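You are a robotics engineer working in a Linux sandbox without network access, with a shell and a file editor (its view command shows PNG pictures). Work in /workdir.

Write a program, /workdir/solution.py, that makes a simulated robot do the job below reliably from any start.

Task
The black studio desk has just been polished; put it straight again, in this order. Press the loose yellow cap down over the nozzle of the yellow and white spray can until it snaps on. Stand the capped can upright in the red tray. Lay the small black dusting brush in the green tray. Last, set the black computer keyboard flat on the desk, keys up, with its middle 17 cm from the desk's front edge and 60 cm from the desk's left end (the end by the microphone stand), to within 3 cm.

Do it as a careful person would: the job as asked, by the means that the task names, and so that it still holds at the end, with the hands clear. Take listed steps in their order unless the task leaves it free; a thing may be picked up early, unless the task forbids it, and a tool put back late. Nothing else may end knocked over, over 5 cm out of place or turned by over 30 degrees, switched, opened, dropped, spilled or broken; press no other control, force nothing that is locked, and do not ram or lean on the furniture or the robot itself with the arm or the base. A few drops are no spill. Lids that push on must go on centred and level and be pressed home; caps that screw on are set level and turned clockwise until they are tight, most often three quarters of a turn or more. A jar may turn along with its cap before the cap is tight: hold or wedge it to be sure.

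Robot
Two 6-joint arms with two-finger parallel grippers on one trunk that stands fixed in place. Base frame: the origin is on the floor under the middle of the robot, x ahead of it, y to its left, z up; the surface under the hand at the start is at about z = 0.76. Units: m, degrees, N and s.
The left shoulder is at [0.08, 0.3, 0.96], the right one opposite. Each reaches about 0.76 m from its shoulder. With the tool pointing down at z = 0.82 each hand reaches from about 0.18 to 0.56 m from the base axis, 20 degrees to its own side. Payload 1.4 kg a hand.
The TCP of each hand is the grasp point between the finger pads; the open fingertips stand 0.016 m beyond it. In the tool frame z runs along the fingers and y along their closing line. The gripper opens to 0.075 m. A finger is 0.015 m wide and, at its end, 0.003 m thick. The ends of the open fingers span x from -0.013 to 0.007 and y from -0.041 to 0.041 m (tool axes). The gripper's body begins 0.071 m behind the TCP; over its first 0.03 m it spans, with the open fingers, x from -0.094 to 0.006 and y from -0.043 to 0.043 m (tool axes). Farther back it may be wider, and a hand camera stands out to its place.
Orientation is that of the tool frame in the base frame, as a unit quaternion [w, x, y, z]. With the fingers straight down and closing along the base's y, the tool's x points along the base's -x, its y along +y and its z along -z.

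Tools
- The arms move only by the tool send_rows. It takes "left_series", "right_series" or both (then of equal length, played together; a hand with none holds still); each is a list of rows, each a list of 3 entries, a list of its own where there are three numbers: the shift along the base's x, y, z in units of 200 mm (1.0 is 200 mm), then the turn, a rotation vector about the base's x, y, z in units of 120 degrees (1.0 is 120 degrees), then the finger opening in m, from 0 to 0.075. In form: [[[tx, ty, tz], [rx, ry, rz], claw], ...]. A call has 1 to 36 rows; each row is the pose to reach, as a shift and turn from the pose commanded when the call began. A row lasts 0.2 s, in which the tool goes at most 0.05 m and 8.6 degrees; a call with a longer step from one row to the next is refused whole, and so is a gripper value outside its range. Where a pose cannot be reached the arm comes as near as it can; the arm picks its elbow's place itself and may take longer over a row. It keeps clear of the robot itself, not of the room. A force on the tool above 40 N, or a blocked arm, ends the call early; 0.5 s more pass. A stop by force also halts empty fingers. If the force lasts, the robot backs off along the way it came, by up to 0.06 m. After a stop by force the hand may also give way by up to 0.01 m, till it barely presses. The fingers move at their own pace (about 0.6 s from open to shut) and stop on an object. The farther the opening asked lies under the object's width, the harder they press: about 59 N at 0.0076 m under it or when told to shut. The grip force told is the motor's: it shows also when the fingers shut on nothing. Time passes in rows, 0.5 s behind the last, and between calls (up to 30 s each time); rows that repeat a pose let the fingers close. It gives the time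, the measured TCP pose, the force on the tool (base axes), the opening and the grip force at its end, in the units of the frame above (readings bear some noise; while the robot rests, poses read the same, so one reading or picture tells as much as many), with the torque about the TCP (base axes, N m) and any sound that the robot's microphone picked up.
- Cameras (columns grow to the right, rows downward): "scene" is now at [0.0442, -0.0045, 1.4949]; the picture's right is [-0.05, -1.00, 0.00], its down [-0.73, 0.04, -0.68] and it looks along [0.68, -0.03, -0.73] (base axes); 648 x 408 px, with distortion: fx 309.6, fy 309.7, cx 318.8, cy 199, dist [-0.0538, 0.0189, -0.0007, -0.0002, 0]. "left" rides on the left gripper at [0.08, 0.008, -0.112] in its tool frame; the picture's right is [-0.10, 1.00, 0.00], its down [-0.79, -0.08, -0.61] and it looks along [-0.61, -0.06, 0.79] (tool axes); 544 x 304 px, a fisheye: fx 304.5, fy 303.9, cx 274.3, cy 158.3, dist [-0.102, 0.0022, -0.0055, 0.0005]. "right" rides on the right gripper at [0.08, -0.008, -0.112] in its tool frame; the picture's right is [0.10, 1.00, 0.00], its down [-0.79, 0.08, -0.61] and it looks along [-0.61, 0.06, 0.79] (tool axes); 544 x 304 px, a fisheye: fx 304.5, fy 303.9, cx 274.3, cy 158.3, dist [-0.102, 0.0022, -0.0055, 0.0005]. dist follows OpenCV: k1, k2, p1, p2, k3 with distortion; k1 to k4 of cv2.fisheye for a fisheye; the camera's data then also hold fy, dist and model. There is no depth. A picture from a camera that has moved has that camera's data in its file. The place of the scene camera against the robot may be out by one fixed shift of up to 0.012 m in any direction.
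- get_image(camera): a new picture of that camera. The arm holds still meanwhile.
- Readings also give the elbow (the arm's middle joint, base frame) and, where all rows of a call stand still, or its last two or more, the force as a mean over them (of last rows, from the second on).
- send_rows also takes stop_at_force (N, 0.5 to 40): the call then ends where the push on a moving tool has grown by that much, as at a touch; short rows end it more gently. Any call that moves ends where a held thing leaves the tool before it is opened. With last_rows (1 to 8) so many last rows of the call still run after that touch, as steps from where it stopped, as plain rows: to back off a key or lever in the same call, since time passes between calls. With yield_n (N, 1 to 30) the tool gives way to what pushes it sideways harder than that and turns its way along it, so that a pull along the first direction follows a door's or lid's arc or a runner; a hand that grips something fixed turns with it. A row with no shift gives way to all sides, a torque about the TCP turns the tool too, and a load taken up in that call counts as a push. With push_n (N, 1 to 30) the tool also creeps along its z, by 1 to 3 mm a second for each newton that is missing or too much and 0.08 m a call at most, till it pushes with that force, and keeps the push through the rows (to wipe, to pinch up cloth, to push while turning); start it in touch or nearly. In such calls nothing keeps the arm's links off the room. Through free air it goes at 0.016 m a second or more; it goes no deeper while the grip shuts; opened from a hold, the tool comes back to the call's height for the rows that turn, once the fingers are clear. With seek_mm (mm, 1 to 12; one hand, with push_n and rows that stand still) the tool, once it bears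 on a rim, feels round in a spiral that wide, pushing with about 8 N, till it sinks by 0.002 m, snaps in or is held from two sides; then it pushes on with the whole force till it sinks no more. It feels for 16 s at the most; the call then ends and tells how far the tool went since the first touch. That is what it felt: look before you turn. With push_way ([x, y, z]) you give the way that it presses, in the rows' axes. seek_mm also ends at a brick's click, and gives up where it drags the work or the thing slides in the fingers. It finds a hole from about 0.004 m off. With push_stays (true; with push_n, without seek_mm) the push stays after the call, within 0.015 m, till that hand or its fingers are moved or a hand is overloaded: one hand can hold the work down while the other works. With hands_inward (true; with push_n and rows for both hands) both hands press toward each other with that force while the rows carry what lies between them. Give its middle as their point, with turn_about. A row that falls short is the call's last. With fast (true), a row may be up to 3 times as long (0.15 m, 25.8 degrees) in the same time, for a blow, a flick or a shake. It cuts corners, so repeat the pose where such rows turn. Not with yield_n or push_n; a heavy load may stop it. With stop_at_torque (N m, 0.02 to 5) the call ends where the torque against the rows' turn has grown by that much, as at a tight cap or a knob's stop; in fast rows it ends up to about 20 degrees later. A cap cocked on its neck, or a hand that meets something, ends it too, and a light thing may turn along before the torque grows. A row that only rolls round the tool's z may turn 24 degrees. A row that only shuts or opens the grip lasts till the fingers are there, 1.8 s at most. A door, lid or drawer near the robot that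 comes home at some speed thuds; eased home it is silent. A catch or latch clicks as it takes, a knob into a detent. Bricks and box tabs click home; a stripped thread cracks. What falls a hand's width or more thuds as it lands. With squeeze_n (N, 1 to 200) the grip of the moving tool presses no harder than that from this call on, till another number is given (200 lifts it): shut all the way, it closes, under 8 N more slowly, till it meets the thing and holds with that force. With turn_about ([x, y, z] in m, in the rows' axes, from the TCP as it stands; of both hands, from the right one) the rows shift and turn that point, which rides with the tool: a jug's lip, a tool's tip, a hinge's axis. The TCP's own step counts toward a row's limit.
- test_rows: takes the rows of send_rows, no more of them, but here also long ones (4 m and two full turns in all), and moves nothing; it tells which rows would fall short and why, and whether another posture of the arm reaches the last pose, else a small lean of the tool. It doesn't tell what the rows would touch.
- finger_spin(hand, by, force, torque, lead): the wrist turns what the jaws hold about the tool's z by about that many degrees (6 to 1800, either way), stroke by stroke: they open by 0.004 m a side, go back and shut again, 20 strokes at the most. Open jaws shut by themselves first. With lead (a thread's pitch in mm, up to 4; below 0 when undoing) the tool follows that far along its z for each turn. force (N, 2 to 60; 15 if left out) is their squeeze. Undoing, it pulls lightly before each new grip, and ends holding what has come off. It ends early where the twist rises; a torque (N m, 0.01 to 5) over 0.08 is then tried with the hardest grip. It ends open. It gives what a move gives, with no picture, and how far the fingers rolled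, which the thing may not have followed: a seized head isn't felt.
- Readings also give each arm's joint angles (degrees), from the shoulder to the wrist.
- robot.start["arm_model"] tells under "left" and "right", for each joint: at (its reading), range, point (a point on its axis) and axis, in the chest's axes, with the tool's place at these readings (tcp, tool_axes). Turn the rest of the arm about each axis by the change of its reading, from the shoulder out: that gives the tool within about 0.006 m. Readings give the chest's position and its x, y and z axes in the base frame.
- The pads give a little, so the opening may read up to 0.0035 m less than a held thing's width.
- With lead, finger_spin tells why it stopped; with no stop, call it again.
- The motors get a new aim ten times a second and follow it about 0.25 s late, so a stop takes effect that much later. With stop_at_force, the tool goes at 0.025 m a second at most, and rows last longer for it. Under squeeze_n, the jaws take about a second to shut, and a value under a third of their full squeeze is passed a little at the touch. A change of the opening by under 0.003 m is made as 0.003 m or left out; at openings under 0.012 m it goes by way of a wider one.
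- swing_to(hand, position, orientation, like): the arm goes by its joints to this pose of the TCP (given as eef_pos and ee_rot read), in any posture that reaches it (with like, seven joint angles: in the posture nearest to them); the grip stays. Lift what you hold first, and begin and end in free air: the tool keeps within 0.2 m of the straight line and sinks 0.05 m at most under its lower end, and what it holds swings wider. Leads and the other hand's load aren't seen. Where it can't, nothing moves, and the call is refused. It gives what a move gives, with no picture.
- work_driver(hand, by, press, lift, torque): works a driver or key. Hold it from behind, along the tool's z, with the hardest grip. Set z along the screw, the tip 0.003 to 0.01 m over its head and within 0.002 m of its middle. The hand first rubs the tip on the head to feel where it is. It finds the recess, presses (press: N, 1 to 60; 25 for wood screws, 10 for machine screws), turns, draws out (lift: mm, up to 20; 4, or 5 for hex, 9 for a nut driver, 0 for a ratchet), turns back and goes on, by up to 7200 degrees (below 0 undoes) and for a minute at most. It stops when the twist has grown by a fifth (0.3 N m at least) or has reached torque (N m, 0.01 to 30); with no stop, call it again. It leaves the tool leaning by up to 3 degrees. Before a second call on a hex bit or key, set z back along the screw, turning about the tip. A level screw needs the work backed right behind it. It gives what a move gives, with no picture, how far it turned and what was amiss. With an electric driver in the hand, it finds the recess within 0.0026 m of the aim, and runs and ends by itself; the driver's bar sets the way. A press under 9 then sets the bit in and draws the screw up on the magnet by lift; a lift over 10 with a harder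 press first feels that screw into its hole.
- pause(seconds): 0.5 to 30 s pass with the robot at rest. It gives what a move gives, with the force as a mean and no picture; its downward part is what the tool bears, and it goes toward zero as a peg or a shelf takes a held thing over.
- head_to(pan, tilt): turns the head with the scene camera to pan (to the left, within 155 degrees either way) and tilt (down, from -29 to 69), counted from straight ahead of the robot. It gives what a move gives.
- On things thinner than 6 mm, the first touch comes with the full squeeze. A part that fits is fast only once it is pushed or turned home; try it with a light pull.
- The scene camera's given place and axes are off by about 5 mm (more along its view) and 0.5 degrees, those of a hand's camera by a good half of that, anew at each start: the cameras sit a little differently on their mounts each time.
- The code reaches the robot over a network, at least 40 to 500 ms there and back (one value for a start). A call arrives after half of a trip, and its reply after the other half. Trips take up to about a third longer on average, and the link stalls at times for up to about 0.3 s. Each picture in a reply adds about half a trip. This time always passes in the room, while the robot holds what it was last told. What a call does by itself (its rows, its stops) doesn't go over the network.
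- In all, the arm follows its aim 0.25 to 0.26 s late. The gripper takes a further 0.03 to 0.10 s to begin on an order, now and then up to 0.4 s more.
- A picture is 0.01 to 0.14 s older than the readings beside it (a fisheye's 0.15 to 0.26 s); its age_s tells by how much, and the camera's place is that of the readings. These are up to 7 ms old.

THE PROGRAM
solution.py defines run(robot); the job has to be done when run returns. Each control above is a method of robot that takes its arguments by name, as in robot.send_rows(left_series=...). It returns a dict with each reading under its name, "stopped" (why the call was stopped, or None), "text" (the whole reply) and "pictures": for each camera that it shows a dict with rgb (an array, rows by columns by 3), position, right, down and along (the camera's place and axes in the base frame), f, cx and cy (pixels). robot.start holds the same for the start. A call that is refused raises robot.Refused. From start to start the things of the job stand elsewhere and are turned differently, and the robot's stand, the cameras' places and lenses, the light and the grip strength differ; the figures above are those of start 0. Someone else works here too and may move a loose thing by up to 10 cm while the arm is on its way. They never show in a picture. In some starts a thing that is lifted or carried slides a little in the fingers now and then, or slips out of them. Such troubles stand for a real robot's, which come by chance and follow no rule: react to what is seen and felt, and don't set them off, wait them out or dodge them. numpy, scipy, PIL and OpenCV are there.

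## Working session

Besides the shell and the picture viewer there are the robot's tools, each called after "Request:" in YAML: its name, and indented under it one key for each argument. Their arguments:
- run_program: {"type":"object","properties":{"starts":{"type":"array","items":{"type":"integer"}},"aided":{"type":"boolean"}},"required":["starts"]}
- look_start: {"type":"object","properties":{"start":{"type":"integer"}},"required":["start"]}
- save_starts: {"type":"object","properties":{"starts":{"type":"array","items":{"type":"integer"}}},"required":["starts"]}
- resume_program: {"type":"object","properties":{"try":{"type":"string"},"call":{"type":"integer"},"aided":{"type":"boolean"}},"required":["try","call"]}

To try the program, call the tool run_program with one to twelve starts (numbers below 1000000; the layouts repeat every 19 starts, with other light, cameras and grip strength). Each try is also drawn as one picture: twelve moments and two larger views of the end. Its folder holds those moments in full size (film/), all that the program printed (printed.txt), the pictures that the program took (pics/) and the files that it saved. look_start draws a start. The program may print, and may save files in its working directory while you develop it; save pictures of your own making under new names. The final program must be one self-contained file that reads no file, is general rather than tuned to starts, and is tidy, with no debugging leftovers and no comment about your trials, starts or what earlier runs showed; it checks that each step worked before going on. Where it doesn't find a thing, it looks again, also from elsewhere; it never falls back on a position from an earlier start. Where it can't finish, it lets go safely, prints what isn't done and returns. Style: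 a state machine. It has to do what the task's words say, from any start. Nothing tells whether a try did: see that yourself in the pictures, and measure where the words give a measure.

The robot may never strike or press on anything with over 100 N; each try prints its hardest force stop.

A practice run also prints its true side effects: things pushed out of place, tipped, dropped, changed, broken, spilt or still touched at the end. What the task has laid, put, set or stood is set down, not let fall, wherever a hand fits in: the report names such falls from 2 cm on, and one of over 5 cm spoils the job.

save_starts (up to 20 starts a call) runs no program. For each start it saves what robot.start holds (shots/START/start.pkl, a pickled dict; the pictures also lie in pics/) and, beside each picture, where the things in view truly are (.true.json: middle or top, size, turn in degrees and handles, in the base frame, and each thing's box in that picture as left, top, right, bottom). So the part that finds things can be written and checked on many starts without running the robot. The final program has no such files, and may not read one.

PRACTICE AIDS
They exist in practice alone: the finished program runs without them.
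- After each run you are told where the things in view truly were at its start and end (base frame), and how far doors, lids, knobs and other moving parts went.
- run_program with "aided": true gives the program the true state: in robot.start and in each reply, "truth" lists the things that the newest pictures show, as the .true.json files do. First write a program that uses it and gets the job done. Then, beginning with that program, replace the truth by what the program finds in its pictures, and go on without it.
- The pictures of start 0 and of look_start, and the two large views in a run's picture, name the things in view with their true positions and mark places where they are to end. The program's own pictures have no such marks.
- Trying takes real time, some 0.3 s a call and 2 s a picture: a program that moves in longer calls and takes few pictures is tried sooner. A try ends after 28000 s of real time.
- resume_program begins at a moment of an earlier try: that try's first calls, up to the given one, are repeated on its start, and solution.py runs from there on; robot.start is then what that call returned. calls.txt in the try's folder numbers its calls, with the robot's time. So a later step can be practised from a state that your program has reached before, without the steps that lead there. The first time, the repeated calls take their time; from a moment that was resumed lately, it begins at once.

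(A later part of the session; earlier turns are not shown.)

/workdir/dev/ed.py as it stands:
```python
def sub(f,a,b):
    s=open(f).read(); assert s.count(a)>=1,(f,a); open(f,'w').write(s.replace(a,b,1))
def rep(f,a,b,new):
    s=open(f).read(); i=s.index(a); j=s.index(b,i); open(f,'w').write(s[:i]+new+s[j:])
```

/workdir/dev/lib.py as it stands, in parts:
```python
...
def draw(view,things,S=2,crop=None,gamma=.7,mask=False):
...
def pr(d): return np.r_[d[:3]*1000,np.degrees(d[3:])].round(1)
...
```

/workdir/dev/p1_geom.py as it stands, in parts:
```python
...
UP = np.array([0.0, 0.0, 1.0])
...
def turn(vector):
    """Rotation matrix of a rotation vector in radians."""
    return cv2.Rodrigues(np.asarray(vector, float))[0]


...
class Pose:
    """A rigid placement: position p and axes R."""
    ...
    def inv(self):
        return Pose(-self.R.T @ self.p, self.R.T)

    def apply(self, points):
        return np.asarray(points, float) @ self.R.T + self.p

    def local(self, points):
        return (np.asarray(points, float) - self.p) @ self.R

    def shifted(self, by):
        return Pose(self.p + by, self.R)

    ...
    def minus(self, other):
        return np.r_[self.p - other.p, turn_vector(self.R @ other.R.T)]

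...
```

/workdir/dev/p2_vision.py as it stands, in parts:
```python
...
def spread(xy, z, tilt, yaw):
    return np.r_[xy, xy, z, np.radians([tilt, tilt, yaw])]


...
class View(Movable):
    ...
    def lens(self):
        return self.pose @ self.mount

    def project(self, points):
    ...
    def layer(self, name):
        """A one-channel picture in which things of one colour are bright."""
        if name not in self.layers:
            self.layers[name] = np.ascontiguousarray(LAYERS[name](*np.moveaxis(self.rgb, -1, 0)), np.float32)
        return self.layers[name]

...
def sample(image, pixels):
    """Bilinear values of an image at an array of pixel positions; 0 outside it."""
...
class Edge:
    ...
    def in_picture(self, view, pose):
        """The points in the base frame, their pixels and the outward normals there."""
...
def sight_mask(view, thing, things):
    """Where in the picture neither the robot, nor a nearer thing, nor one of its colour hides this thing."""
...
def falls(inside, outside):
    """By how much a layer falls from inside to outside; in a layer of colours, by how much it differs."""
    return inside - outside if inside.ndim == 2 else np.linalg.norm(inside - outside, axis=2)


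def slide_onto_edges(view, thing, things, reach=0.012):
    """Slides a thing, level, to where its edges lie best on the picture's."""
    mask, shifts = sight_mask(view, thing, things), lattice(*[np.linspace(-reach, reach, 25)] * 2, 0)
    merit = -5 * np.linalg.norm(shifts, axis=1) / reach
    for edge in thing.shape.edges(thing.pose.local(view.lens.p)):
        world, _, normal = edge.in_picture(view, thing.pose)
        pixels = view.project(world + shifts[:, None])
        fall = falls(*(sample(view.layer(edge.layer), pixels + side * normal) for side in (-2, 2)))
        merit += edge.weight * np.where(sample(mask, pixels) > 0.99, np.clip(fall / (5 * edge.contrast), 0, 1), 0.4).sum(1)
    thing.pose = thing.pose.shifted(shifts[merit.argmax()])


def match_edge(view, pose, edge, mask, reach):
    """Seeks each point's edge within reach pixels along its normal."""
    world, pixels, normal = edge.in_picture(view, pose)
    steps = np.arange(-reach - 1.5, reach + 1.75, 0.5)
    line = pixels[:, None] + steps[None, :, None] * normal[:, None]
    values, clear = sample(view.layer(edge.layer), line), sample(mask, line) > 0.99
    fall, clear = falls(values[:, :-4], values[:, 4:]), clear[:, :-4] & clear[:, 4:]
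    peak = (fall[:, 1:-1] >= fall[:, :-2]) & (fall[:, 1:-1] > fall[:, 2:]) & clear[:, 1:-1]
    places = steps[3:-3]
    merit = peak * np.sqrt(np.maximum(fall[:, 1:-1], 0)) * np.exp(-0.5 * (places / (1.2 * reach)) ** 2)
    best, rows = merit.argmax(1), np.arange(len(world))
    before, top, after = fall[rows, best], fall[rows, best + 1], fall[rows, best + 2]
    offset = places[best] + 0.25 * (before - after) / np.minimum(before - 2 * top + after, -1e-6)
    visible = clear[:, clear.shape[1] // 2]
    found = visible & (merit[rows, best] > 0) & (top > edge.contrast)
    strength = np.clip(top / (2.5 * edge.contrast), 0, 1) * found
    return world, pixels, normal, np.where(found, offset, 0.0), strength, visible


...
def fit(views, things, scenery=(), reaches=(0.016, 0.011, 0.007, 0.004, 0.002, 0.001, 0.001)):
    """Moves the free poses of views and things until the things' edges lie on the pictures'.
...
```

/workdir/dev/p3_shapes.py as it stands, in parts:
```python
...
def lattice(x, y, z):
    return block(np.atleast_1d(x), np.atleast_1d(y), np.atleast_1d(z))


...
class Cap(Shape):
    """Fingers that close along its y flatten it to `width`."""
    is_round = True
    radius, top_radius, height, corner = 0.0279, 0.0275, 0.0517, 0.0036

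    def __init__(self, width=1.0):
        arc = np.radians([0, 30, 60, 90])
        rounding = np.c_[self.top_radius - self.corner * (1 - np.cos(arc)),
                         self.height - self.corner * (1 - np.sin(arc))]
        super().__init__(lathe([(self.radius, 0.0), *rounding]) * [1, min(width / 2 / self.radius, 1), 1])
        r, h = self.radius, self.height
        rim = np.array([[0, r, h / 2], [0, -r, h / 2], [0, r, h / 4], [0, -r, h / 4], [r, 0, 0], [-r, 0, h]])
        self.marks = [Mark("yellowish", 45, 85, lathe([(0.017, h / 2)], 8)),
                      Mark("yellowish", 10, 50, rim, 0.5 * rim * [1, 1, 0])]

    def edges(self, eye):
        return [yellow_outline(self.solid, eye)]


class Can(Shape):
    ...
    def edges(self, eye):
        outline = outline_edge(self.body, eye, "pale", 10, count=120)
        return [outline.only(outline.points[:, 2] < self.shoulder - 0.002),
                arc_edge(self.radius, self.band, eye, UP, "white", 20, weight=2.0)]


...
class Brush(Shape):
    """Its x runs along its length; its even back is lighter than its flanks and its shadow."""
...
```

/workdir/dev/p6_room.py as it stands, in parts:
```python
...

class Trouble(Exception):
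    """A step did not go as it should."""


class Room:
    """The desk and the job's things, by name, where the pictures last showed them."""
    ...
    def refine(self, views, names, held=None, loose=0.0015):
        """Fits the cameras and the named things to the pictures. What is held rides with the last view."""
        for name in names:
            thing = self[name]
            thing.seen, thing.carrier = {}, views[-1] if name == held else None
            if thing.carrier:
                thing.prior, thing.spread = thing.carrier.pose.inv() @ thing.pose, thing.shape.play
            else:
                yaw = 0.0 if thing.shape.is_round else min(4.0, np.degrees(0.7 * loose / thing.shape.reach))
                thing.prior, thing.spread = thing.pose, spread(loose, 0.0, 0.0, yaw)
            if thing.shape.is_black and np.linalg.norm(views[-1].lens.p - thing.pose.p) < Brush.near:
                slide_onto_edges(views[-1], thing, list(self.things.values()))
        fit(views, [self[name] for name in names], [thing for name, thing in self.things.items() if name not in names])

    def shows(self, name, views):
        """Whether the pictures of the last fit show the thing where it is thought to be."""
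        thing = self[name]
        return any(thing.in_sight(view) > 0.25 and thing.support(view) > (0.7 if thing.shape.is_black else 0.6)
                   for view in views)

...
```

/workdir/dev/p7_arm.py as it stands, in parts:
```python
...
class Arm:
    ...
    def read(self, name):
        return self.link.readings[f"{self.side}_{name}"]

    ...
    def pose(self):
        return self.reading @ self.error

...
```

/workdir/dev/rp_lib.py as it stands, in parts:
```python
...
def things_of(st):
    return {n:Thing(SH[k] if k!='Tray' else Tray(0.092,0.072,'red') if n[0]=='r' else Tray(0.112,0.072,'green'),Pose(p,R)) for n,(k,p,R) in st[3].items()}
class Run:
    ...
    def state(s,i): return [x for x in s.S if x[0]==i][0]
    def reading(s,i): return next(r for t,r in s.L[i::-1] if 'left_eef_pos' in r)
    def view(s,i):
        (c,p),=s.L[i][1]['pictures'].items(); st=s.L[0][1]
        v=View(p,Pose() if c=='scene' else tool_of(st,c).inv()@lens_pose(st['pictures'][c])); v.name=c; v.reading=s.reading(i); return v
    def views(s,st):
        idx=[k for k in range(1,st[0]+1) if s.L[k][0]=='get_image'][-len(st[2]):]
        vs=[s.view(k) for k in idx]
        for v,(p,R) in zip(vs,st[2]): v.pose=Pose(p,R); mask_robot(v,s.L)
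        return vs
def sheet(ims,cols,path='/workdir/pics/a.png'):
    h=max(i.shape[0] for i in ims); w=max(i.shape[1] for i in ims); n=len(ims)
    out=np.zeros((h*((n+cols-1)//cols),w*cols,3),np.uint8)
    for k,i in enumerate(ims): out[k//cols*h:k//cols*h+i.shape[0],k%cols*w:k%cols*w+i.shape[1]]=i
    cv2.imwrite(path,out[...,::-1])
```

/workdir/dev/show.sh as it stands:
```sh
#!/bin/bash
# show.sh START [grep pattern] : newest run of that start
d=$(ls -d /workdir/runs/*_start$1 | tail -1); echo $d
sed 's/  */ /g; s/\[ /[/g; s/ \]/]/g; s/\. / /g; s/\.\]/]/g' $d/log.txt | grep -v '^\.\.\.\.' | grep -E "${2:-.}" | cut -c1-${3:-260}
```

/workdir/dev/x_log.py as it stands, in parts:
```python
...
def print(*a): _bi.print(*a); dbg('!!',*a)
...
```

```bash
cd /workdir/dev; ulimit -v 3000000; cat > t79.py <<'E'
from rp_lib import *
ims=[]
for run,i,name in (('034_start69',114,'red tray'),('034_start75',103,'red tray'),('034_start76',223,'brush')):
    R=Run(run); st=R.state(i); T=things_of(st); vs=R.views(st)
    c=vs[0].project(T[name].pose.p); x0=int(np.clip(c[0]-70,0,500)); y0=int(np.clip(c[1]-60,0,300))
    ims.append(draw(vs[0],[T[name]],S=3.5,crop=(x0,y0,x0+140,y0+100),mask=True,gamma=.7))
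    ims.append(draw(vs[1],[T[name]],S=1.15,mask=True,gamma=.7))
sheet(ims,2)
E
python t79.py; ./show.sh 69 . 250 | grep -A12 '== survey 116'
```

```text
== survey 116 t 118.7
 117 r [323 -451 1015] miss [-1.2 0.7 -7.1 0.3 0.4 0] F [0 0 2] w55.3
 S {'can': (322, -452, -30), 'keyboard': (369, 376, -1), 'desk': (300, 907, 0), 'red tray': (538, -126, -90), 'green tray': (485, -245, -1), 'brush': (385, -95, 46)} off [0.102 -0.0688] spare -0.3070 -0.1590
== stand_can 122 t 127.2
 123 r [538 -125 995] miss [1.3 0.9 3.4 -0.3 -0.1 0.1] F [0 0 2] w55.3
 L 125 err [-3.9 3.4 -3 0.9 -0.3 0.8] can [536 -128 802] 1.0/1.0 tilt 0.4 red [538 -126 760] 0.8/0.0 gre [485 -245 760] 0.9/0.0 bru [384 -94 760] 1.0/0.0 inhand [102.5 -1.8 164.1]
 126 r [540 -125 991] miss [-0.8 1 -4.9 0.3 0.2 -0.1] F [0 0 2] w55.3
 127 r [539 -124 983] miss [0.4 -0.1 2.9 0.1 -0.4 -0] F [0 0 2] w55.3
 L 129 err [-3.5 3.5 -2.9 1 -0.1 0.7] can [536 -127 789] 1.0/1.0 tilt 0.6 red [538 -126 760] 0.8/0.0 gre [485 -244 760] 0.9/0.0 bru [384 -94 760] 0.9/0.0 inhand [102.5 -1.8 164.2]
 130 r [540 -123 985] miss [-1.1 -0.5 1.3 0.1 0 -0.1] F [0 0 2] w55.3
 L 132 err [-3.7 4.3 -2.7 1 -0.1 0.7] can [539 -126 791] 1.0/1.0 tilt 0.3 red [538 -126 760] 0.8/0.0 gre [485 -244 760] 0.9/0.0 bru [384 -94 760] 0.9/0.0 inhand [102.2 -1.8 164.3]
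 133 r [539 -123 984] miss [-0.2 -0.3 -2.7 -0 0.5 -0] F [0 0 2] w55.3
 134 r [538 -124 975] miss [0.4 0.2 2.2 -0.2 -0.3 0.1] F [0 0 2] w55.3
```

View /workdir/pics/a.png

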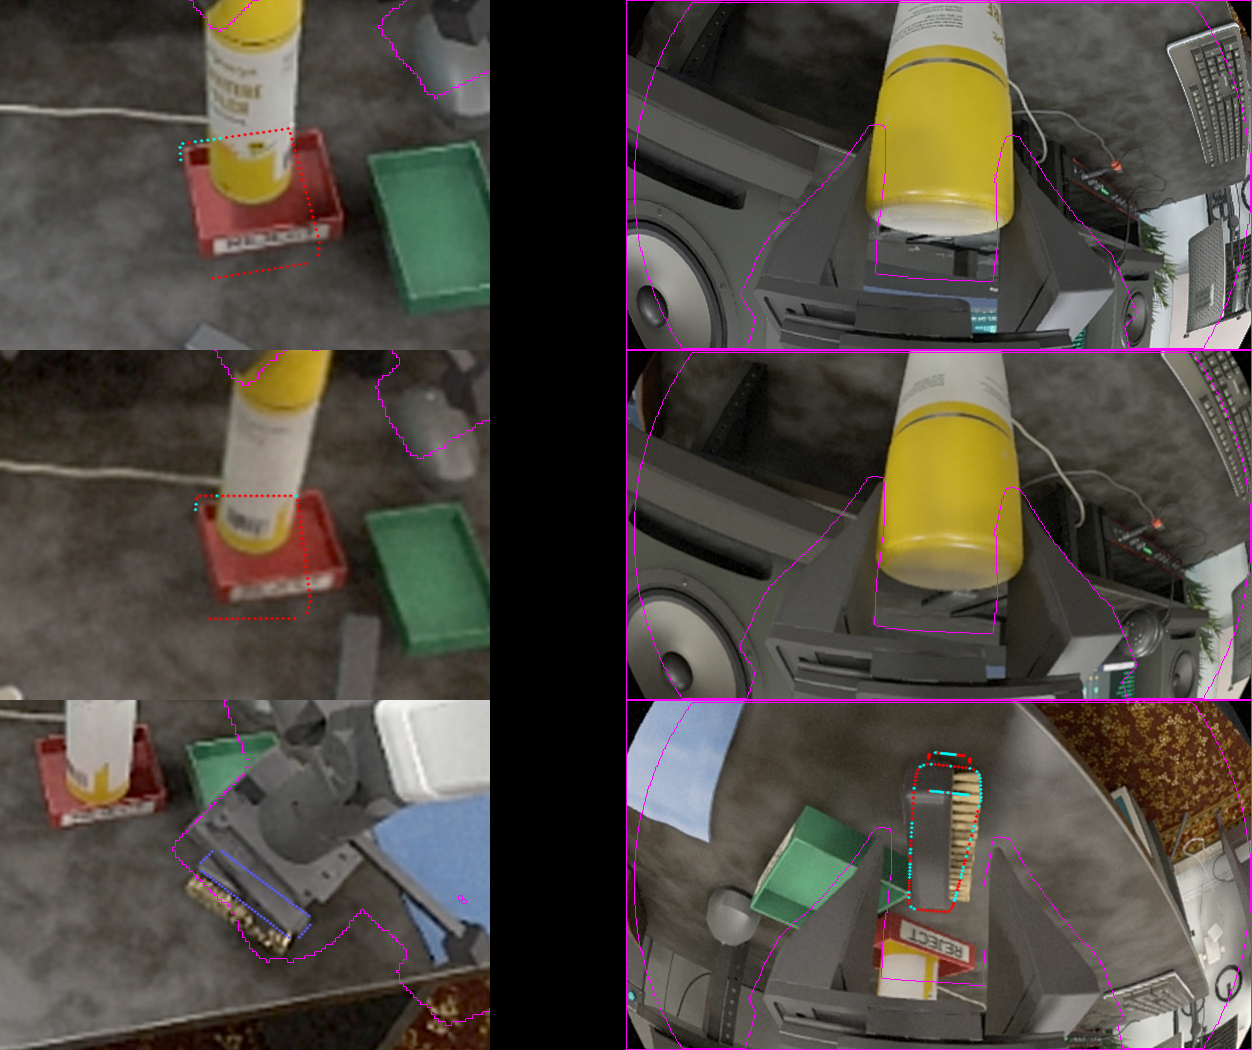

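```bash
cd /workdir/dev; ulimit -v 3000000; grep -h -m1 "^ *S {" ../runs/03[34]*/log.txt | grep -o "'red tray': ([^)]*)" | tr '\n' ' '; echo; for s in 69 75; do ./show.sh $s "S \{" 260 | head -4; done; cat > t80.py <<'E'
from rp_lib import *
import time
def merit_of(view,thing,mask,pose,shifts):
    m=0
    for edge in thing.shape.edges(pose.local(view.lens.p)):
        world,_,normal=edge.in_picture(view,pose)
        pixels=view.project(world+shifts[:,None])
        fall=falls(*(sample(view.layer(edge.layer),pixels+side*normal) for side in (-2,2)))
        m=m+edge.weight*np.where(sample(mask,pixels)>0.99,np.clip(fall/(5*edge.contrast),0,1),0.4).mean(1)*(1 if edge.layer=='any' else 0.12)
    return m
R=Run('034_start64'); ims=[]
for i in (146,150,153,207,310,338):
    st=R.state(i); T=things_of(st); v=R.views(st)[1]; b=T['brush']; mask=v.free
    pre=R.state(142); h0=Pose(*pre[2][1]).inv()@Pose(*pre[3]['brush'][1:]); 
    h0=Pose([0.0158,-0.0002,0.0245],(v.pose.inv()@b.pose).R) if i==146 else H0
    H0=h0
    t=time.time(); best=[]
    g=lattice(np.arange(-0.025,0.0251,0.001),0,np.arange(-0.01,0.0251,0.001))
    for pitch in range(-30,31,3):
        pose=v.pose@Pose(R=turn([0,np.radians(pitch),0]))@h0
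        m=merit_of(v,b,mask,pose,g@v.pose.R.T); k=m.argmax(); best.append((m[k],pitch,g[k],pose.shifted(v.pose.R@g[k])))
    best.sort(key=lambda x:-x[0]); b.pose=best[0][3]
    print(i,[(round(x[0],2),x[1],(x[2][[0,2]]*1e3).round()) for x in best[:4]],b.pose.p.round(4),round(b.pose.tilt,1),round(time.time()-t,1))
    c=v.project(b.pose.apply([0,0,0.02])); x0=int(np.clip(c[0]-100,0,344)); y0=int(np.clip(c[1]-100,0,124))
    ims.append(draw(v,[b],S=2.0,crop=(x0,0,x0+200,200),mask=True,gamma=.55))
sheet(ims,3)
E
python t80.py
```

```text
'red tray': (585, -180, -90) 'red tray': (539, -131, -89) 'red tray': (528, -225, -90) 'red tray': (580, -184, -90) 'red tray': (480, -233, -90) 'red tray': (479, -178, -90) 'red tray': (481, -175, -89) 'red tray': (588, -233, -91) 'red tray': (478, -177, -90) 'red tray': (533, -183, -91) 'red tray': (528, -183, -90) 'red tray': (485, -129, -90) 'red tray': (533, -182, -90) 'red tray': (539, -131, -90) 'red tray': (536, -229, -91) 'red tray': (586, -234, -92) 'red tray': (537, -229, -90) 'red tray': (537, -125, -89) 'red tray': (536, -221, -90) 'red tray': (530, -177, -89) 'red tray': (480, -173, -89) 'red tray': (580, -191, -91) 'red tray': (528, -226, -91) 'red tray': (543, -128, -89) 
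/workdir/runs/034_start69
 S {'keyboard': (353, 387, -1), 'desk': (286, 921, 0), 'can': (507, 29, 178), 'cap': (404, 4, 177), 'red tray': (537, -125, -89), 'green tray': (485, -245, 0), 'brush': (383, -95, 48)} off [0.1019 -0.0665] spare -0.1356 -0.1613
 S {'can': (444, -141, 154), 'cap': (405, 4, 178), 'red tray': (529, -116, 0), 'green tray': (485, -245, 0), 'brush': (385, -94, 46), 'keyboard': (368, 376, -1), 'desk': (300, 907, 0)} off [0.1018 -0.0688] spare -0.0661 -0.1598
 S {'can': (322, -452, -30), 'keyboard': (369, 376, -1), 'desk': (300, 907, 0), 'red tray': (538, -126, -90), 'green tray': (485, -245, -1), 'brush': (385, -95, 46)} off [0.102 -0.0688] spare -0.3070 -0.1590
/workdir/runs/034_start75
 S {'keyboard': (346, 214, -1), 'desk': (287, 818, -1), 'can': (552, -57, 167), 'cap': (399, -95, 161), 'red tray': (528, -226, -91), 'green tray': (477, -345, -1), 'brush': (392, -255, -22)} off [0.1049 0.0019] spare -0.1517 -0.0840
 S {'can': (435, -205, 161), 'cap': (399, -97, 161), 'red tray': (518, -209, -10), 'green tray': (476, -346, -1), 'brush': (393, -256, -23), 'keyboard': (362, 206, -1), 'desk': (303, 810, -1)} off [0.1049 0.0016] spare -0.0651 -0.0847
 S {'can': (319, -449, -30), 'keyboard': (362, 206, -1), 'desk': (302, 809, 0), 'red tray': (529, -229, -91), 'green tray': (476, -346, -1), 'brush': (393, -256, -22)} off [0.1048 0.001] spare -0.2067 -0.0828
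146 [(np.float32(1.08), 0, array([ 9., 22.])), (np.float32(1.04), 3, array([10., 25.])), (np.float32(1.03), -3, array([ 8., 25.])), (np.float32(0.97), 6, array([12., 25.]))] [ 0.4283 -0.1722  0.7762] 0.9 0.7
150 [(np.float32(1.02), 0, array([ 9., 20.])), (np.float32(1.02), -6, array([ 8., 17.])), (np.float32(1.01), -3, array([ 9., 18.])), (np.float32(0.98), 3, array([10., 25.]))] [ 0.54   -0.3614  0.7861] 2.6 0.7
153 [(np.float32(1.04), -3, array([ 9., 22.])), (np.float32(1.03), -6, array([ 8., 25.])), (np.float32(0.99), 0, array([ 9., 24.])), (np.float32(0.96), 3, array([11., 25.]))] [ 0.5414 -0.3557  0.7711] 4.8 0.7
207 [(np.float32(0.99), 3, array([10., 20.])), (np.float32(0.97), 0, array([ 9., 20.])), (np.float32(0.95), 6, array([10., 24.])), (np.float32(0.88), 9, array([12., 25.]))] [ 0.4273 -0.2364  0.7616] 1.1 0.7
310 [(np.float32(1.18), 0, array([ 8., 15.])), (np.float32(1.18), -3, array([ 7., 18.])), (np.float32(1.13), -6, array([ 7., 10.])), (np.float32(1.12), -9, array([ 6., 10.]))] [ 0.5354 -0.3541  0.7741] 1.7 0.7
338 [(np.float32(1.08), -12, array([ 9., 18.])), (np.float32(1.03), -15, array([ 8., 23.])), (np.float32(1.0), -9, array([ 8., 25.])), (np.float32(0.95), -6, array([10., 23.]))] [ 0.5722 -0.3551  0.7688] 5.7 0.7
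```

View /workdir/pics/a.png

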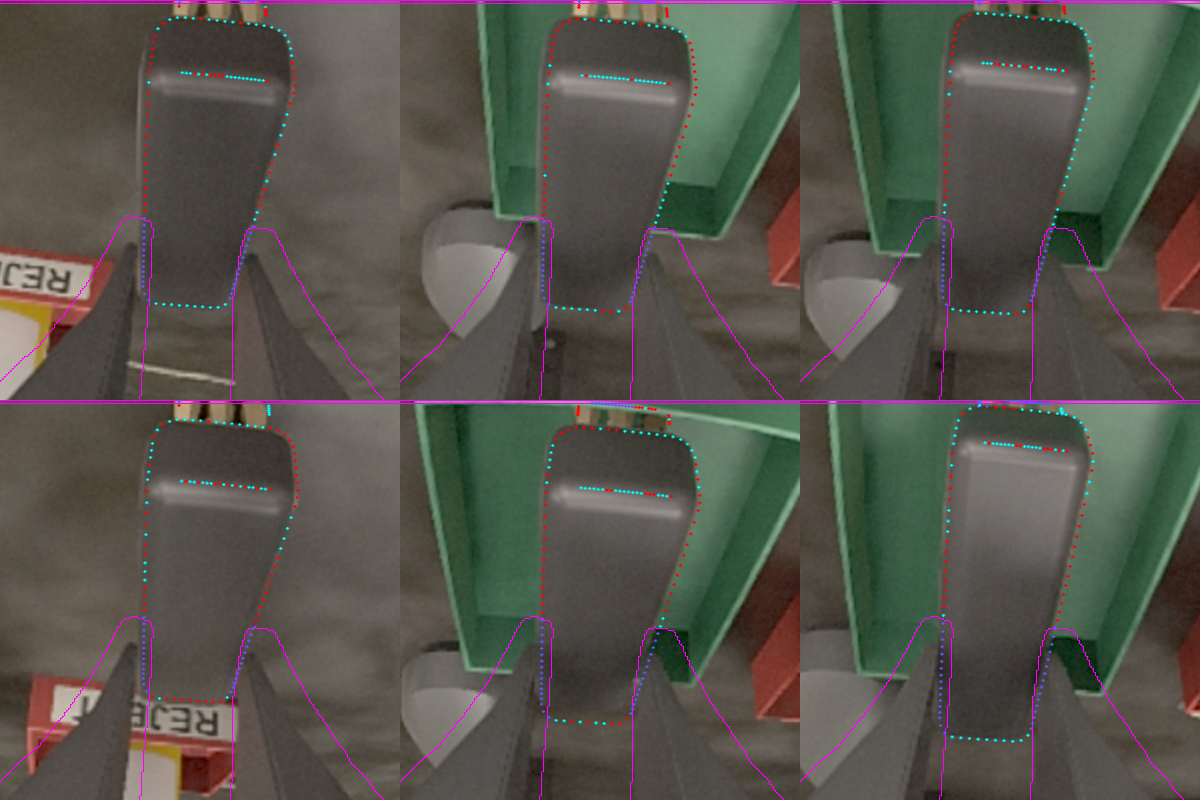

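```bash
cd /workdir/dev; ulimit -v 3000000; cat > t81.py <<'E'
from rp_lib import *
R=Run('034_start76'); ims=[]
P=np.array([0.39,-0.223,0.774])
for i in (187,192,204,209,214,219):
    st=R.state(i); vs=R.views(st)
    for v,h in zip(vs,(36,75)):
        if v.name=='scene' and i not in (187,209): continue
        c=v.project(P); x0=int(c[0]-h); y0=int(c[1]-h)
        im=cv2.copyMakeBorder(v.rgb,200,200,200,200,0)[y0+200:y0+200+2*h,x0+200:x0+200+2*h]
        if im.shape[:2]!=(2*h,2*h): continue
        ims.append(cv2.resize((255*(im/255)**0.7).astype(np.uint8),(340,340),interpolation=cv2.INTER_CUBIC))
sheet(ims,4)
E
python t81.py; tail -30 ../runs/034_start76/printed.txt | cut -c1-200 | tail -8; cat lib.py | head -60
```

```text
take_brush: the right arm was hindered: stopped in row 5 (right hand): the held thing left the tool; the commanded pose is now the measured one
take_brush: the brush is not where it should be
take_brush: the brush is not where it should be
take_brush: the brush is not where it should be
take_brush: no clear way to the brush
take_brush: no clear way to the brush
take_brush: the brush is not where it should be
Not done: brush not in the green tray; keyboard not in its place
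import pickle, json, glob, os, sys
for f in ('p1_geom.py','p2_vision.py','p3_shapes.py','p4_find.py','p5_body.py','p6_room.py'):
    f=os.path.join('/workdir/dev',f)
    if os.path.exists(f): exec(compile(open(f).read(),f,'exec'))
from mont import mont
np.set_printoptions(precision=4, suppress=True, linewidth=200)
def tool_of(r,h):
    w,x,y,z=r[h+'_ee_rot']; return Pose(r[h+'_eef_pos'],Rotation.from_quat([x,y,z,w]).as_matrix())
def load_views(path):
    L=pickle.load(open(path,'rb')); out={}; last=None
    for i,(t,r) in enumerate(L):
        if 'left_eef_pos' in r: last=r
        for c,p in (r.get('pictures') or {}).items():
            v=View(p,Pose() if c=='scene' else tool_of(L[0][1],c).inv()@lens_pose(L[0][1]['pictures'][c])); v.name=c; v.reading=last; v.tag=t; v.truth=r.get('truth')
            out[(i,c) if i==0 else i]=v
    return out,L
def draw(view,things,S=2,crop=None,gamma=.7,mask=False):
    im=cv2.resize((255*(view.rgb/255)**gamma).astype(np.uint8),None,fx=S,fy=S,interpolation=cv2.INTER_CUBIC)
    if mask:
        cs,_=cv2.findContours(cv2.resize((view.free<.5).astype(np.uint8),None,fx=S,fy=S,interpolation=cv2.INTER_NEAREST),cv2.RETR_LIST,cv2.CHAIN_APPROX_NONE)
        cv2.drawContours(im,cs,-1,(255,0,255),1)
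    for th in things:
        m=sight_mask(view,th,things)
        for e in th.shape.edges(th.pose.local(view.lens.p)):
            if not len(e.points): continue
            w,px,n,off,st,vis=match_edge(view,th.pose,e,m,2)
            for p,o,s,v in zip(px,off,st,vis):
                col=(90,90,255) if not v else (0,255,255) if s>0 and abs(o)<1.25 else (255,0,0)
                q=((p+.5)*S-.5)
                if np.abs(q).max()<1e4: cv2.circle(im,tuple(int(a) for a in (q*16).round()),14,col,-1,cv2.LINE_AA,4)
    if crop: im=im[int(crop[1]*S):int(crop[3]*S),int(crop[0]*S):int(crop[2]*S)]
    return im
def pr(d): return np.r_[d[:3]*1000,np.degrees(d[3:])].round(1)
def mask_hand(v):
    for s in finger_solids(v.reading[v.name+'_grip_width'])+[PALM]:
        v.paint_hull(v.free,v.pose.apply(s),0,5)
def tr(T,n):
    c=[t for t in T if t['name']==n and 'centre' in t]
    return c[0] if c else None
def true_things(T):
    out={}
    d=tr(T,'studio desk')
    if d:
        fx,ly=d['centre'][0]-.41,d['centre'][1]+1.4275
        out['corner']=on_desk(fx,ly); out['red']=on_desk(fx+.23,ly-1.035,-90); out['green']=on_desk(fx+.18,ly-1.155,0)
    for k,n in dict(can='furniture polish can',brush='dusting brush',keyboard='computer keyboard',cap='lid').items():
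        t=tr(T,n)
        if t: out[k]=on_desk(*t['centre'][:2],t.get('yaw',0))
    return out
def mask_robot(v,L):
    st=L[0][1]
    if v.name!='scene': return mask_hand(v)
    for s in ('left','right'):
        K=Kinematics(st['arm_model'][s],np.array(st['chest position']))
        for x in [tool_of(v.reading,s).apply(x) for x in hand_solids(v.reading[s+'_grip_width'])]+[wrist_of(tool_of(v.reading,s),K).apply(x) for x in WRIST]+link_solids(K.forward(np.array(v.reading[s+'_joint angles'])[K.keep])[1]):
            v.paint_hull(v.free,x,0,3)
def wrist_of(pose,K):
    centre=pose.apply(WRIST_CENTRE); hinge=level(heading(centre-K.points[0])+90); x=unit(np.cross(hinge,pose.R[:,2]))
    return Pose(centre,np.c_[x,hinge,np.cross(x,hinge)])
```

View /workdir/pics/a.png

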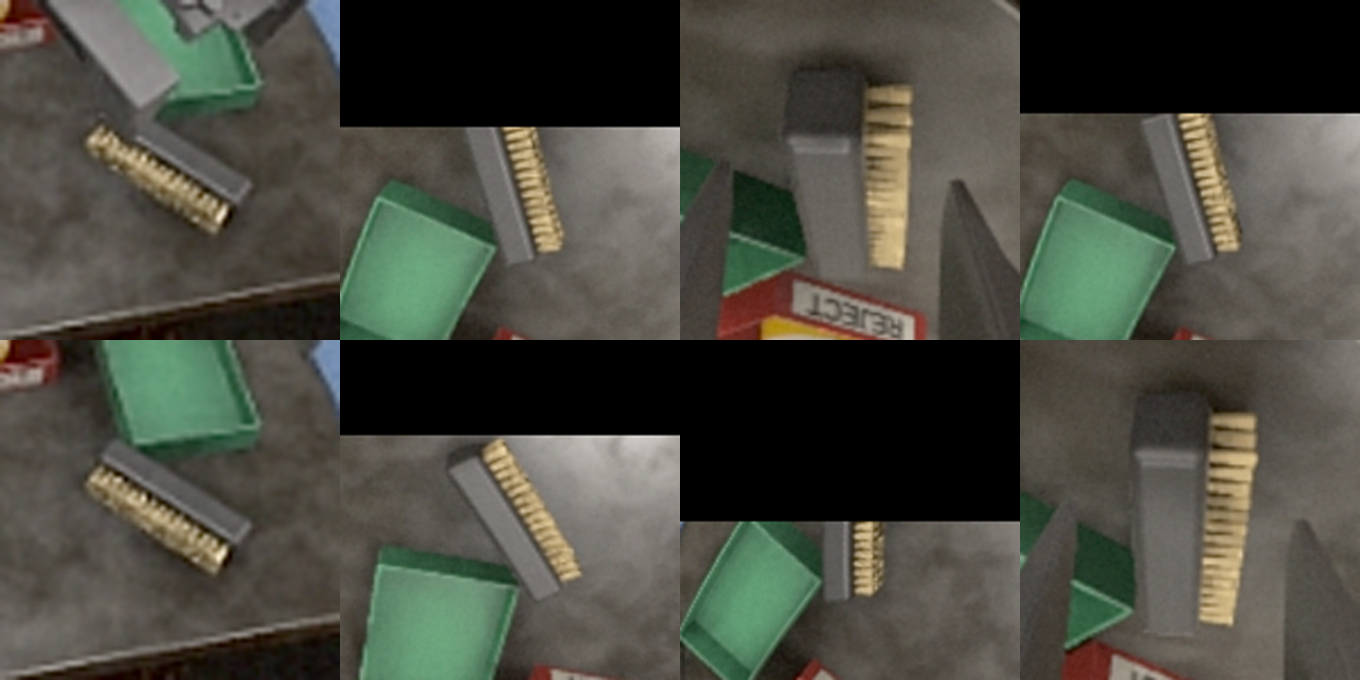

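```bash
cd /workdir/runs; ls -d */ | wc -l; grep -l "left the tool\|slipped out" */log.txt */printed.txt 2>/dev/null | cut -d/ -f1 | sort -u | while read d; do echo "$d: $(grep -h 'left the tool\|slipped out' $d/printed.txt | cut -c1-70 | tr '\n' '|') $(tail -1 $d/printed.txt | cut -c1-60)"; done; ls -d 0[23]*/ | cut -c1-3 | uniq -c | tr '\n' ' '
```

```text
107
021_start6: lay_brush: the right arm stopped: stopped in row 9 (right hand): the h| Not done: keyboard not in its place
033_start55: take_brush: the right arm was hindered: stopped in row 5 (right hand):| The desk is put straight.
034_start76: take_brush: the right arm was hindered: stopped in row 5 (right hand):| Not done: brush not in the green tray; keyboard not in its p
      3 020       6 021       1 022       8 023       1 024       5 025       5 026       8 027       1 028       2 029       3 030       2 031       3 032      12 033      12 034 
```

```bash
cd /workdir/dev; cat t64.py bl.py t68.py; cat ed.py; sed -n 90,165p p1_geom.py
```

```text
# collect brush looks
from rp_lib import *
out=[]
for d in sorted(glob.glob('/workdir/runs/02[3-9]*')+glob.glob('/workdir/runs/03*')):
    if not os.path.exists(d+'/state.pkl'): continue
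    name=os.path.basename(d)
    R=Run(name); txt=open(d+'/log.txt').read().split('\n'); state=None; info={}
    for l in txt:
        if l.startswith('=='): state=l.split()[1]
        if l.strip().startswith('L '): info[int(l.split()[1])]=(state,'inhand' in l)
    for st in R.S:
        s,held=info.get(st[0],(None,None))
        if s in('take_brush','lay_brush') and 'brush' in st[3]:
            vs=R.views(st)
            for v in vs: v.rgb=v.rgb.astype(np.uint8); v.free=v.free.astype(np.uint8); v.reading={k:x for k,x in v.reading.items() if k not in('pictures','text','truth')}
            out.append(dict(run=name,i=st[0],state=s,held=held,views=[dict(v.__dict__,mount=(v.mount.p,v.mount.R),told=(v.told.p,v.told.R),pose=(v.pose.p,v.pose.R),prior=None) for v in vs],things=st[3]))
    print(name,len(out),flush=True)
pickle.dump(out,open('/workdir/dev/brush_looks.pkl','wb'))
from rp_lib import *
B=pickle.load(open('/workdir/dev/brush_looks.pkl','rb'))
def mkview(d):
    v=View.__new__(View); v.__dict__.update(d)
    for k in('mount','told','pose'): setattr(v,k,Pose(*d[k]))
    v.prior=v.pose; v.rgb=v.rgb.astype(np.float32); v.free=v.free.astype(np.float32); v.layers={}; return v
def mk(b): return [mkview(d) for d in b['views']], things_of((0,0,0,b['things']))
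# replays the brush looks in sequence with the present model
from bl import *
import itertools
def replay(Bs,verbose=True):
    out=[]; prev=None
    for b in Bs:
        (s,v),T=mk(b); room=Room(); room.things=T
        s.spread=spread(0.002,0.002,0.15,0.15); v.spread=spread(0.004,0.003,1.2,1.2)
        logged=v.told.inv()@v.pose
        same=prev is not None and prev['run']==b['run'] and b['i']-prev['i']<(12 if b['held'] else 7)
        err=prev['err'] if same else logged
        usual=prev['usual'] if same else logged
        v.pose=v.told@err; v.prior=v.told@usual
        if b['held']:
            if same and prev['held']: hold=prev['hold']
            elif same:
                place=Pose(prev['brush'].p,about_z(heading(np.cross(prev['hand'].R[:,1],UP)))); hold=prev['hand'].inv()@place; hold.p[1]-=hold.apply(0.019*UP)[1]
            else: hold=v.pose.inv()@T['brush'].pose
            T['brush'].pose=v.pose@hold
        elif same: T['brush'].pose=prev['brush']
        room.refine([s,v],room.small,'brush' if b['held'] else None)
        err=v.told.inv()@v.pose; t=T['brush']; h=v.pose.inv()@t.pose
        shown=room.shows('brush',[s,v])
        prev=dict(run=b['run'],i=b['i'],err=err,usual=usual.nudged(.25*err.minus(usual)),held=b['held'],hold=(h if shown else hold) if b['held'] else None,brush=t.pose,hand=v.pose,sup=t.support(v),shown=shown,
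                  first=(prev['first'] if same and prev['held'] else hold) if b['held'] else None,h=h)
        out.append(prev)
    return out
if __name__=='__main__':
    O=replay(B); run=None
    for o in O:
        if o['run']!=run: run=o['run']; print('\n'+run[:3]+run[9:],end=' ')
        d=pr(o['h'].minus(o['first'])) if o['held'] else None
        print(f"{o['sup']:.2f}"[1:]+('' if o['shown'] else '!')+(f"[{d[0]:.0f},{d[2]:.0f},{d[4]:.0f}°]" if o['held'] else ''),end=' ')
    print('\n',np.mean([o['sup'] for o in O]),sum(not o['shown'] for o in O))
def sub(f,a,b):
    s=open(f).read(); assert s.count(a)>=1,(f,a); open(f,'w').write(s.replace(a,b,1))
def rep(f,a,b,new):
    s=open(f).read(); i=s.index(a); j=s.index(b,i); open(f,'w').write(s[:i]+new+s[j:])

    def minus(self, other):
        return np.r_[self.p - other.p, turn_vector(self.R @ other.R.T)]

    @property
    def yaw(self):
        return heading(self.R[:, 0])

    @property
    def tilt(self):
        return float(np.degrees(np.arccos(np.clip(self.R[2, 2], -1, 1))))


def on_desk(x, y, yaw=0.0):
    return Pose([x, y, DESK_Z], about_z(yaw))


def block(x, y, z):
    """Corners of the box with these coordinate ranges."""
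    return np.array([[a, b, c] for a in x for b in y for c in z], float)


def skin(corners, spacing=0.012):
    """Points all over the faces of a solid with a box's eight corners."""
    corners = corners.reshape(2, 2, 2, 3)
    counts = [int(np.linalg.norm(np.diff(corners, axis=k), axis=-1).max() / spacing) + 2 for k in range(3)]
    a, b, c = [np.linspace([1, 0], [0, 1], n) for n in counts]
    outer = np.ones(counts, bool)
    outer[1:-1, 1:-1, 1:-1] = False
    return np.einsum("ia,jb,kc,abcd->ijkd", a, b, c, corners)[outer]


def lathe(profile, count=48):
    """Surface points of a solid of revolution, from (radius, height) pairs."""
    angle = np.linspace(0, 2 * np.pi, count, endpoint=False)
    return np.concatenate([np.c_[r * np.cos(angle), r * np.sin(angle), np.full(count, z)]
                           for r, z in profile])


class Kinematics:
    """One arm's joints, from the model that the robot tells at its start."""

    def __init__(self, model, chest):
        keep = np.linalg.norm(model["axis"], axis=1) > 0.5
        self.keep = keep
        self.rest = np.array(model["at"])[keep]
        self.range = np.array(model["range"])[keep]
        self.points = np.array(model["point"])[keep] + chest
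        self.axes = unit(np.array(model["axis"])[keep])
        self.tool = Pose(np.array(model["tcp"]) + chest,
                         Rotation.from_matrix(np.array(model["tool_axes"]).T).as_matrix())

    def forward(self, q):
        """The tool's pose, the joints' places and the Jacobian."""
        link, points, axes = Pose(), [], []
        for point, axis, angle in zip(self.points, self.axes, np.radians(q - self.rest)):
            points.append(link.apply(point))
            axes.append(link.R @ axis)
            R = turn(axis * angle)
            link = link @ Pose(point - R @ point, R)
        tool, points, axes = link @ self.tool, np.array(points), np.array(axes)
        return tool, points, np.vstack([np.cross(axes, tool.p - points).T, axes.T])

    def inverse(self, goal, q=None):
        """Joint angles that reach the pose, or None."""
        q = self.rest.copy() if q is None else np.array(q, float)
        weight = np.array([1, 1, 1, 0.2, 0.2, 0.2])
        for _ in range(40):
            tool, _, jacobian = self.forward(q)
            error = goal.minus(tool) * weight
            if np.linalg.norm(error) < 5e-4:
                return q
            jacobian = jacobian * weight[:, None]
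            step = np.degrees(np.linalg.solve(jacobian.T @ jacobian + 1e-4 * np.eye(6), jacobian.T @ error))
            q = np.clip(q + step * min(1.0, 25 / (np.abs(step).max() + 1e-9)), *self.range.T)
        return None
```

```bash
cd /workdir/dev; mkdir -p bak34; cp p*.py bak34/; cat > e_tmp.py <<'E'
from ed import *
rep('p2_vision.py','def slide_onto_edges','def match_edge','''def slide_onto_edges(view, thing, things, shifts, pitches=(0,)):
    """Of these shifts, and pitches about the y of the view's carrier, gives a thing the one
    at which its edges lie best on the picture's. The less it has to move, the better."""
    mask, options = sight_mask(view, thing, things), []
    for pitch in pitches:
        pose = view.pose @ Pose(R=turn([0, np.radians(pitch), 0])) @ view.pose.inv() @ thing.pose
        merit = -400 * np.linalg.norm(shifts, axis=1) - 0.4 * abs(pitch)
        for edge in thing.shape.edges(pose.local(view.lens.p)):
            world, _, normal = edge.in_picture(view, pose)
            pixels = view.project(world + shifts[:, None])
            fall = falls(*(sample(view.layer(edge.layer), pixels + side * normal) for side in (-2, 2)))
            fits = np.where(sample(mask, pixels) > 0.99, np.clip(fall / (5 * edge.contrast), 0, 1), 0.4)
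            merit += edge.weight * fits.sum(1)
        options.append((merit.max(), pose.shifted(shifts[merit.argmax()])))
    thing.pose = max(options, key=lambda option: option[0])[1]


''')
rep('p6_room.py','        for name in names:\n            thing = self[name]\n            thing.seen','        fit(views, [self[name]','''        near, things = views[-1], list(self.things.values())
        for name in names:
            thing = self[name]
            thing.seen, thing.carrier = {}, near if name == held else None
            if thing.carrier:
                slide_onto_edges(near, thing, things, SLIPS, (-12, -6, 0, 6, 12))
                thing.prior, thing.spread = near.pose.inv() @ thing.pose, thing.shape.play
                continue
            yaw = 0.0 if thing.shape.is_round else min(4.0, np.degrees(0.7 * loose / thing.shape.reach))
            thing.prior, thing.spread = thing.pose, spread(loose, 0.0, 0.0, yaw)
            if isinstance(thing.shape, Brush) and np.linalg.norm(near.lens.p - thing.pose.p) < Brush.near:
                slide_onto_edges(near, thing, things, SLIDES)
''')
sub('p6_room.py','\n\n\nclass Trouble','''
SLIDES = lattice(np.arange(-12, 13), np.arange(-12, 13), 0) * 0.001  # how far off a thing is sought on the desk,
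SLIPS = lattice(np.arange(-4, 5), np.arange(-4, 5), np.arange(-18, 5)) * 0.0015  # and in the fingers


class Trouble''')
sub('p3_shapes.py','''    """Fingers that close along its y flatten it to `width`."""''','''    """Fingers that close along its y flatten it to `width`."""''')
sub('p3_shapes.py','''0.0517, 0.0036

    def __init__(self, width=1.0):''','''0.0517, 0.0036
    pinched, propped = 0.0522, 0.0565  # its width in the fingers: in free air, and over the can's collar

    def __init__(self, width=2 * radius):''')
sub('p3_shapes.py','min(width / 2 / self.radius, 1)','width / 2 / self.radius')
E
python e_tmp.py
cat > t82.py <<'E'
# replays held looks of a batch in sequence; optional fake slide
from rp_lib import *
import time
def looks(R):
    txt=open(R.d+'/log.txt').read().split('\n'); state=None; out=[]
    for l in txt:
        if l.startswith('=='): state=l.split()[1]
        if l.strip().startswith('L '): out.append((int(l.split()[1]),state,'inhand' in l))
    return out
def held_name(st):
    hand=st[2][1][0]
    c=[(np.linalg.norm(p+UP*{'Cap':.03,'Can':.14,'CappedCan':.19,'Brush':.027}[k]-hand),n) for n,(k,p,R) in st[3].items() if k in('Cap','Can','CappedCan','Brush')]
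    return min(c)[1]
def one(R,i,hold=None,fake=0,w0=None):
    st=R.state(i); T=things_of(st); s,v=R.views(st); n=held_name(st); room=Room(); room.things=T
    s.spread=spread(0.002,0.002,0.15,0.15); v.spread=spread(0.004,0.003,1.2,1.2); s.prior=s.pose; v.prior=v.pose
    if n=='cap': T[n].shape=Cap(Cap.propped if v.reading['right_grip_width']>0.0533 else Cap.pinched)
    if hold is not None and hold[0]==n: T[n].pose=v.pose@hold[1]
    h0=v.pose.inv()@T[n].pose; T[n].pose=T[n].pose.shifted(fake*UP)
    room.refine([s,v],room.small,n); h=v.pose.inv()@T[n].pose
    return n,h0,h,room.shows(n,[s,v]),T,(s,v)
if __name__=='__main__':
  for run in sys.argv[2:]:
    R=Run(run); fake=float(sys.argv[1]); hold=None; print('\n'+run,end=' ')
    for i,state,held in looks(R)[:45]:
        if not held: hold=None; continue
        t=time.time(); n,h0,h,shown,T,vs=one(R,i,hold,fake); d=pr(h.minus(h0))
        if not fake: hold=(n,h if shown else h0)
        print(f"{i}{n[0]+n[2]}{'' if shown else '!'}[{d[0]:.0f},{d[2]:.0f},{d[4]:.0f}°]",end=' ',flush=True)
E
ulimit -v 3000000; time timeout 550 python t82.py 0 034_start64 034_start57 034_start59 034_start68 034_start69 034_start72 034_start74
```

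```text
034_start64 30cn[-0,0,-0°] 34cn[1,0,-1°] 67cp[-2,4,-1°] 71cp[0,-1,0°] 74cp[0,0,0°] 77cp[-0,-0,-0°] 81cp[1,-1,2°] 95cp[5,6,-2°] 98cn[-0,0,-0°] 103cn[-1,0,-0°] 106cn[-1,0,-0°] 109cn[0,-0,0°] 146bu[7,21,-0°] 150bu[2,-4,2°] 153bu[-2,2,-3°] 156bu[0,-0,0°] 159bu[0,0,0°] 167bu[-3,-2,-1°] 172bu[3,-0,3°] 175bu[-0,1,0°] 178bu[0,0,0°] 186bu[1,-1,0°] 191bu[-0,-0,-0°] 194bu[0,1,1°] 197bu[-0,-1,-1°] 207bu[0,-0,0°] 223bu[-1,3,-4°] 226bu[0,-0,0°] 229bu[-0,0,-0°] 232bu[-0,0,-0°] 241bu[-3,-2,-0°] 246bu[2,0,2°] 249bu[2,-0,2°] 256bu[0,-0,1°] 259bu[1,-0,1°] 
034_start57 32cn[-0,0,-0°] 36cn[1,0,0°] 71cp[-1,2,-0°] 75cp[-0,-3,-7°] 78cp[2,5,1°] 81cp[0,2,-0°] 87cp[-0,0,-1°] 101cp[0,-1,-1°] 104cn[-0,0,-0°] 109cn[-3,0,-1°] 112cn[-1,0,-0°] 115cn[0,-0,0°] 148bu[-0,0,-0°] 152bu[-0,-0,-0°] 158bu[1,-2,0°] 
034_start59 31cn[0,-0,0°] 35cn[-0,-0,-0°] 69cp[-1,3,-1°] 73cp[0,-1,-1°] 77cp[-1,-2,-7°] 80cp[-0,-2,-2°] 84cp[0,3,4°] 98cp[-0,-1,-1°] 101cn[-0,0,-0°] 106cn[-1,0,-0°] 110cn[-0,0,-0°] 144bu[0,0,0°] 148bu[-1,1,-1°] 151bu[0,-0,0°] 
034_start68 32cn[-0,0,-0°] 36cn[-1,0,-1°] 70cp[-1,2,-1°] 74cp[-1,-2,-7°] 78cp[-0,-0,-2°] 81cp[1,0,4°] 85cp[-1,-0,-2°] 99cp[3,9,-1°] 102cn[-0,0,-0°] 107cn[-1,0,-0°] 110cn[-0,0,-0°] 113cn[-0,-0,-0°] 145bu[-0,0,0°] 149bu[-2,6,-0°] 152bu[0,-0,0°] 
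034_start69 33cn[-0,0,-0°] 37cn[1,-1,1°] 72cp[-2,4,-1°] 76cp[0,-1,-0°] 79cp[0,0,0°] 84cp[0,-1,1°] 92cp[5,9,-1°] 106cp[-1,-2,-1°] 109cn[1,-0,0°] 114cn[-3,1,-1°] 125cn[-1,0,-0°] 129cn[-0,0,-0°] 132cn[-0,-0,-0°] 165bu[-0,-0,-0°] 169bu[1,5,1°] 172bu[-0,1,-0°] 
034_start72 30cn[-0,0,-0°] 34cn[1,-0,1°] 71cp[-2,2,-4°] 75cp[0,-0,1°] 78cp[-0,0,-2°] 81cp[1,-1,3°] 85cp[-1,-1,-4°] 101cp[3,9,1°] 104cn[-0,0,-0°] 109cn[-1,-0,-0°] 114cn[-0,0,-0°] 158bu[-0,0,-0°] 162bu[1,2,3°] 165bu[-0,-0,-1°] 168bu[-0,0,0°] 171bu[0,-0,0°] 
034_start74 32cn[-0,0,-0°] 36cn[1,-0,0°] 69cp[-1,2,-1°] 73cp[0,-1,0°] 76cp[0,-0,-0°] 80cp[-0,0,-0°] 88cp[-0,1,-1°] 100cp[6,7,-0°] 103cn[-0,0,-0°] 108cn[-1,0,-0°] 112cn[-0,0,-0°] 145bu[-0,0,-0°] 149bu[0,5,1°] 152bu[0,-0,0°] 155bu[-0,-0,-1°] 
real	0m34.272s
user	0m33.940s
sys	0m1.594s
```

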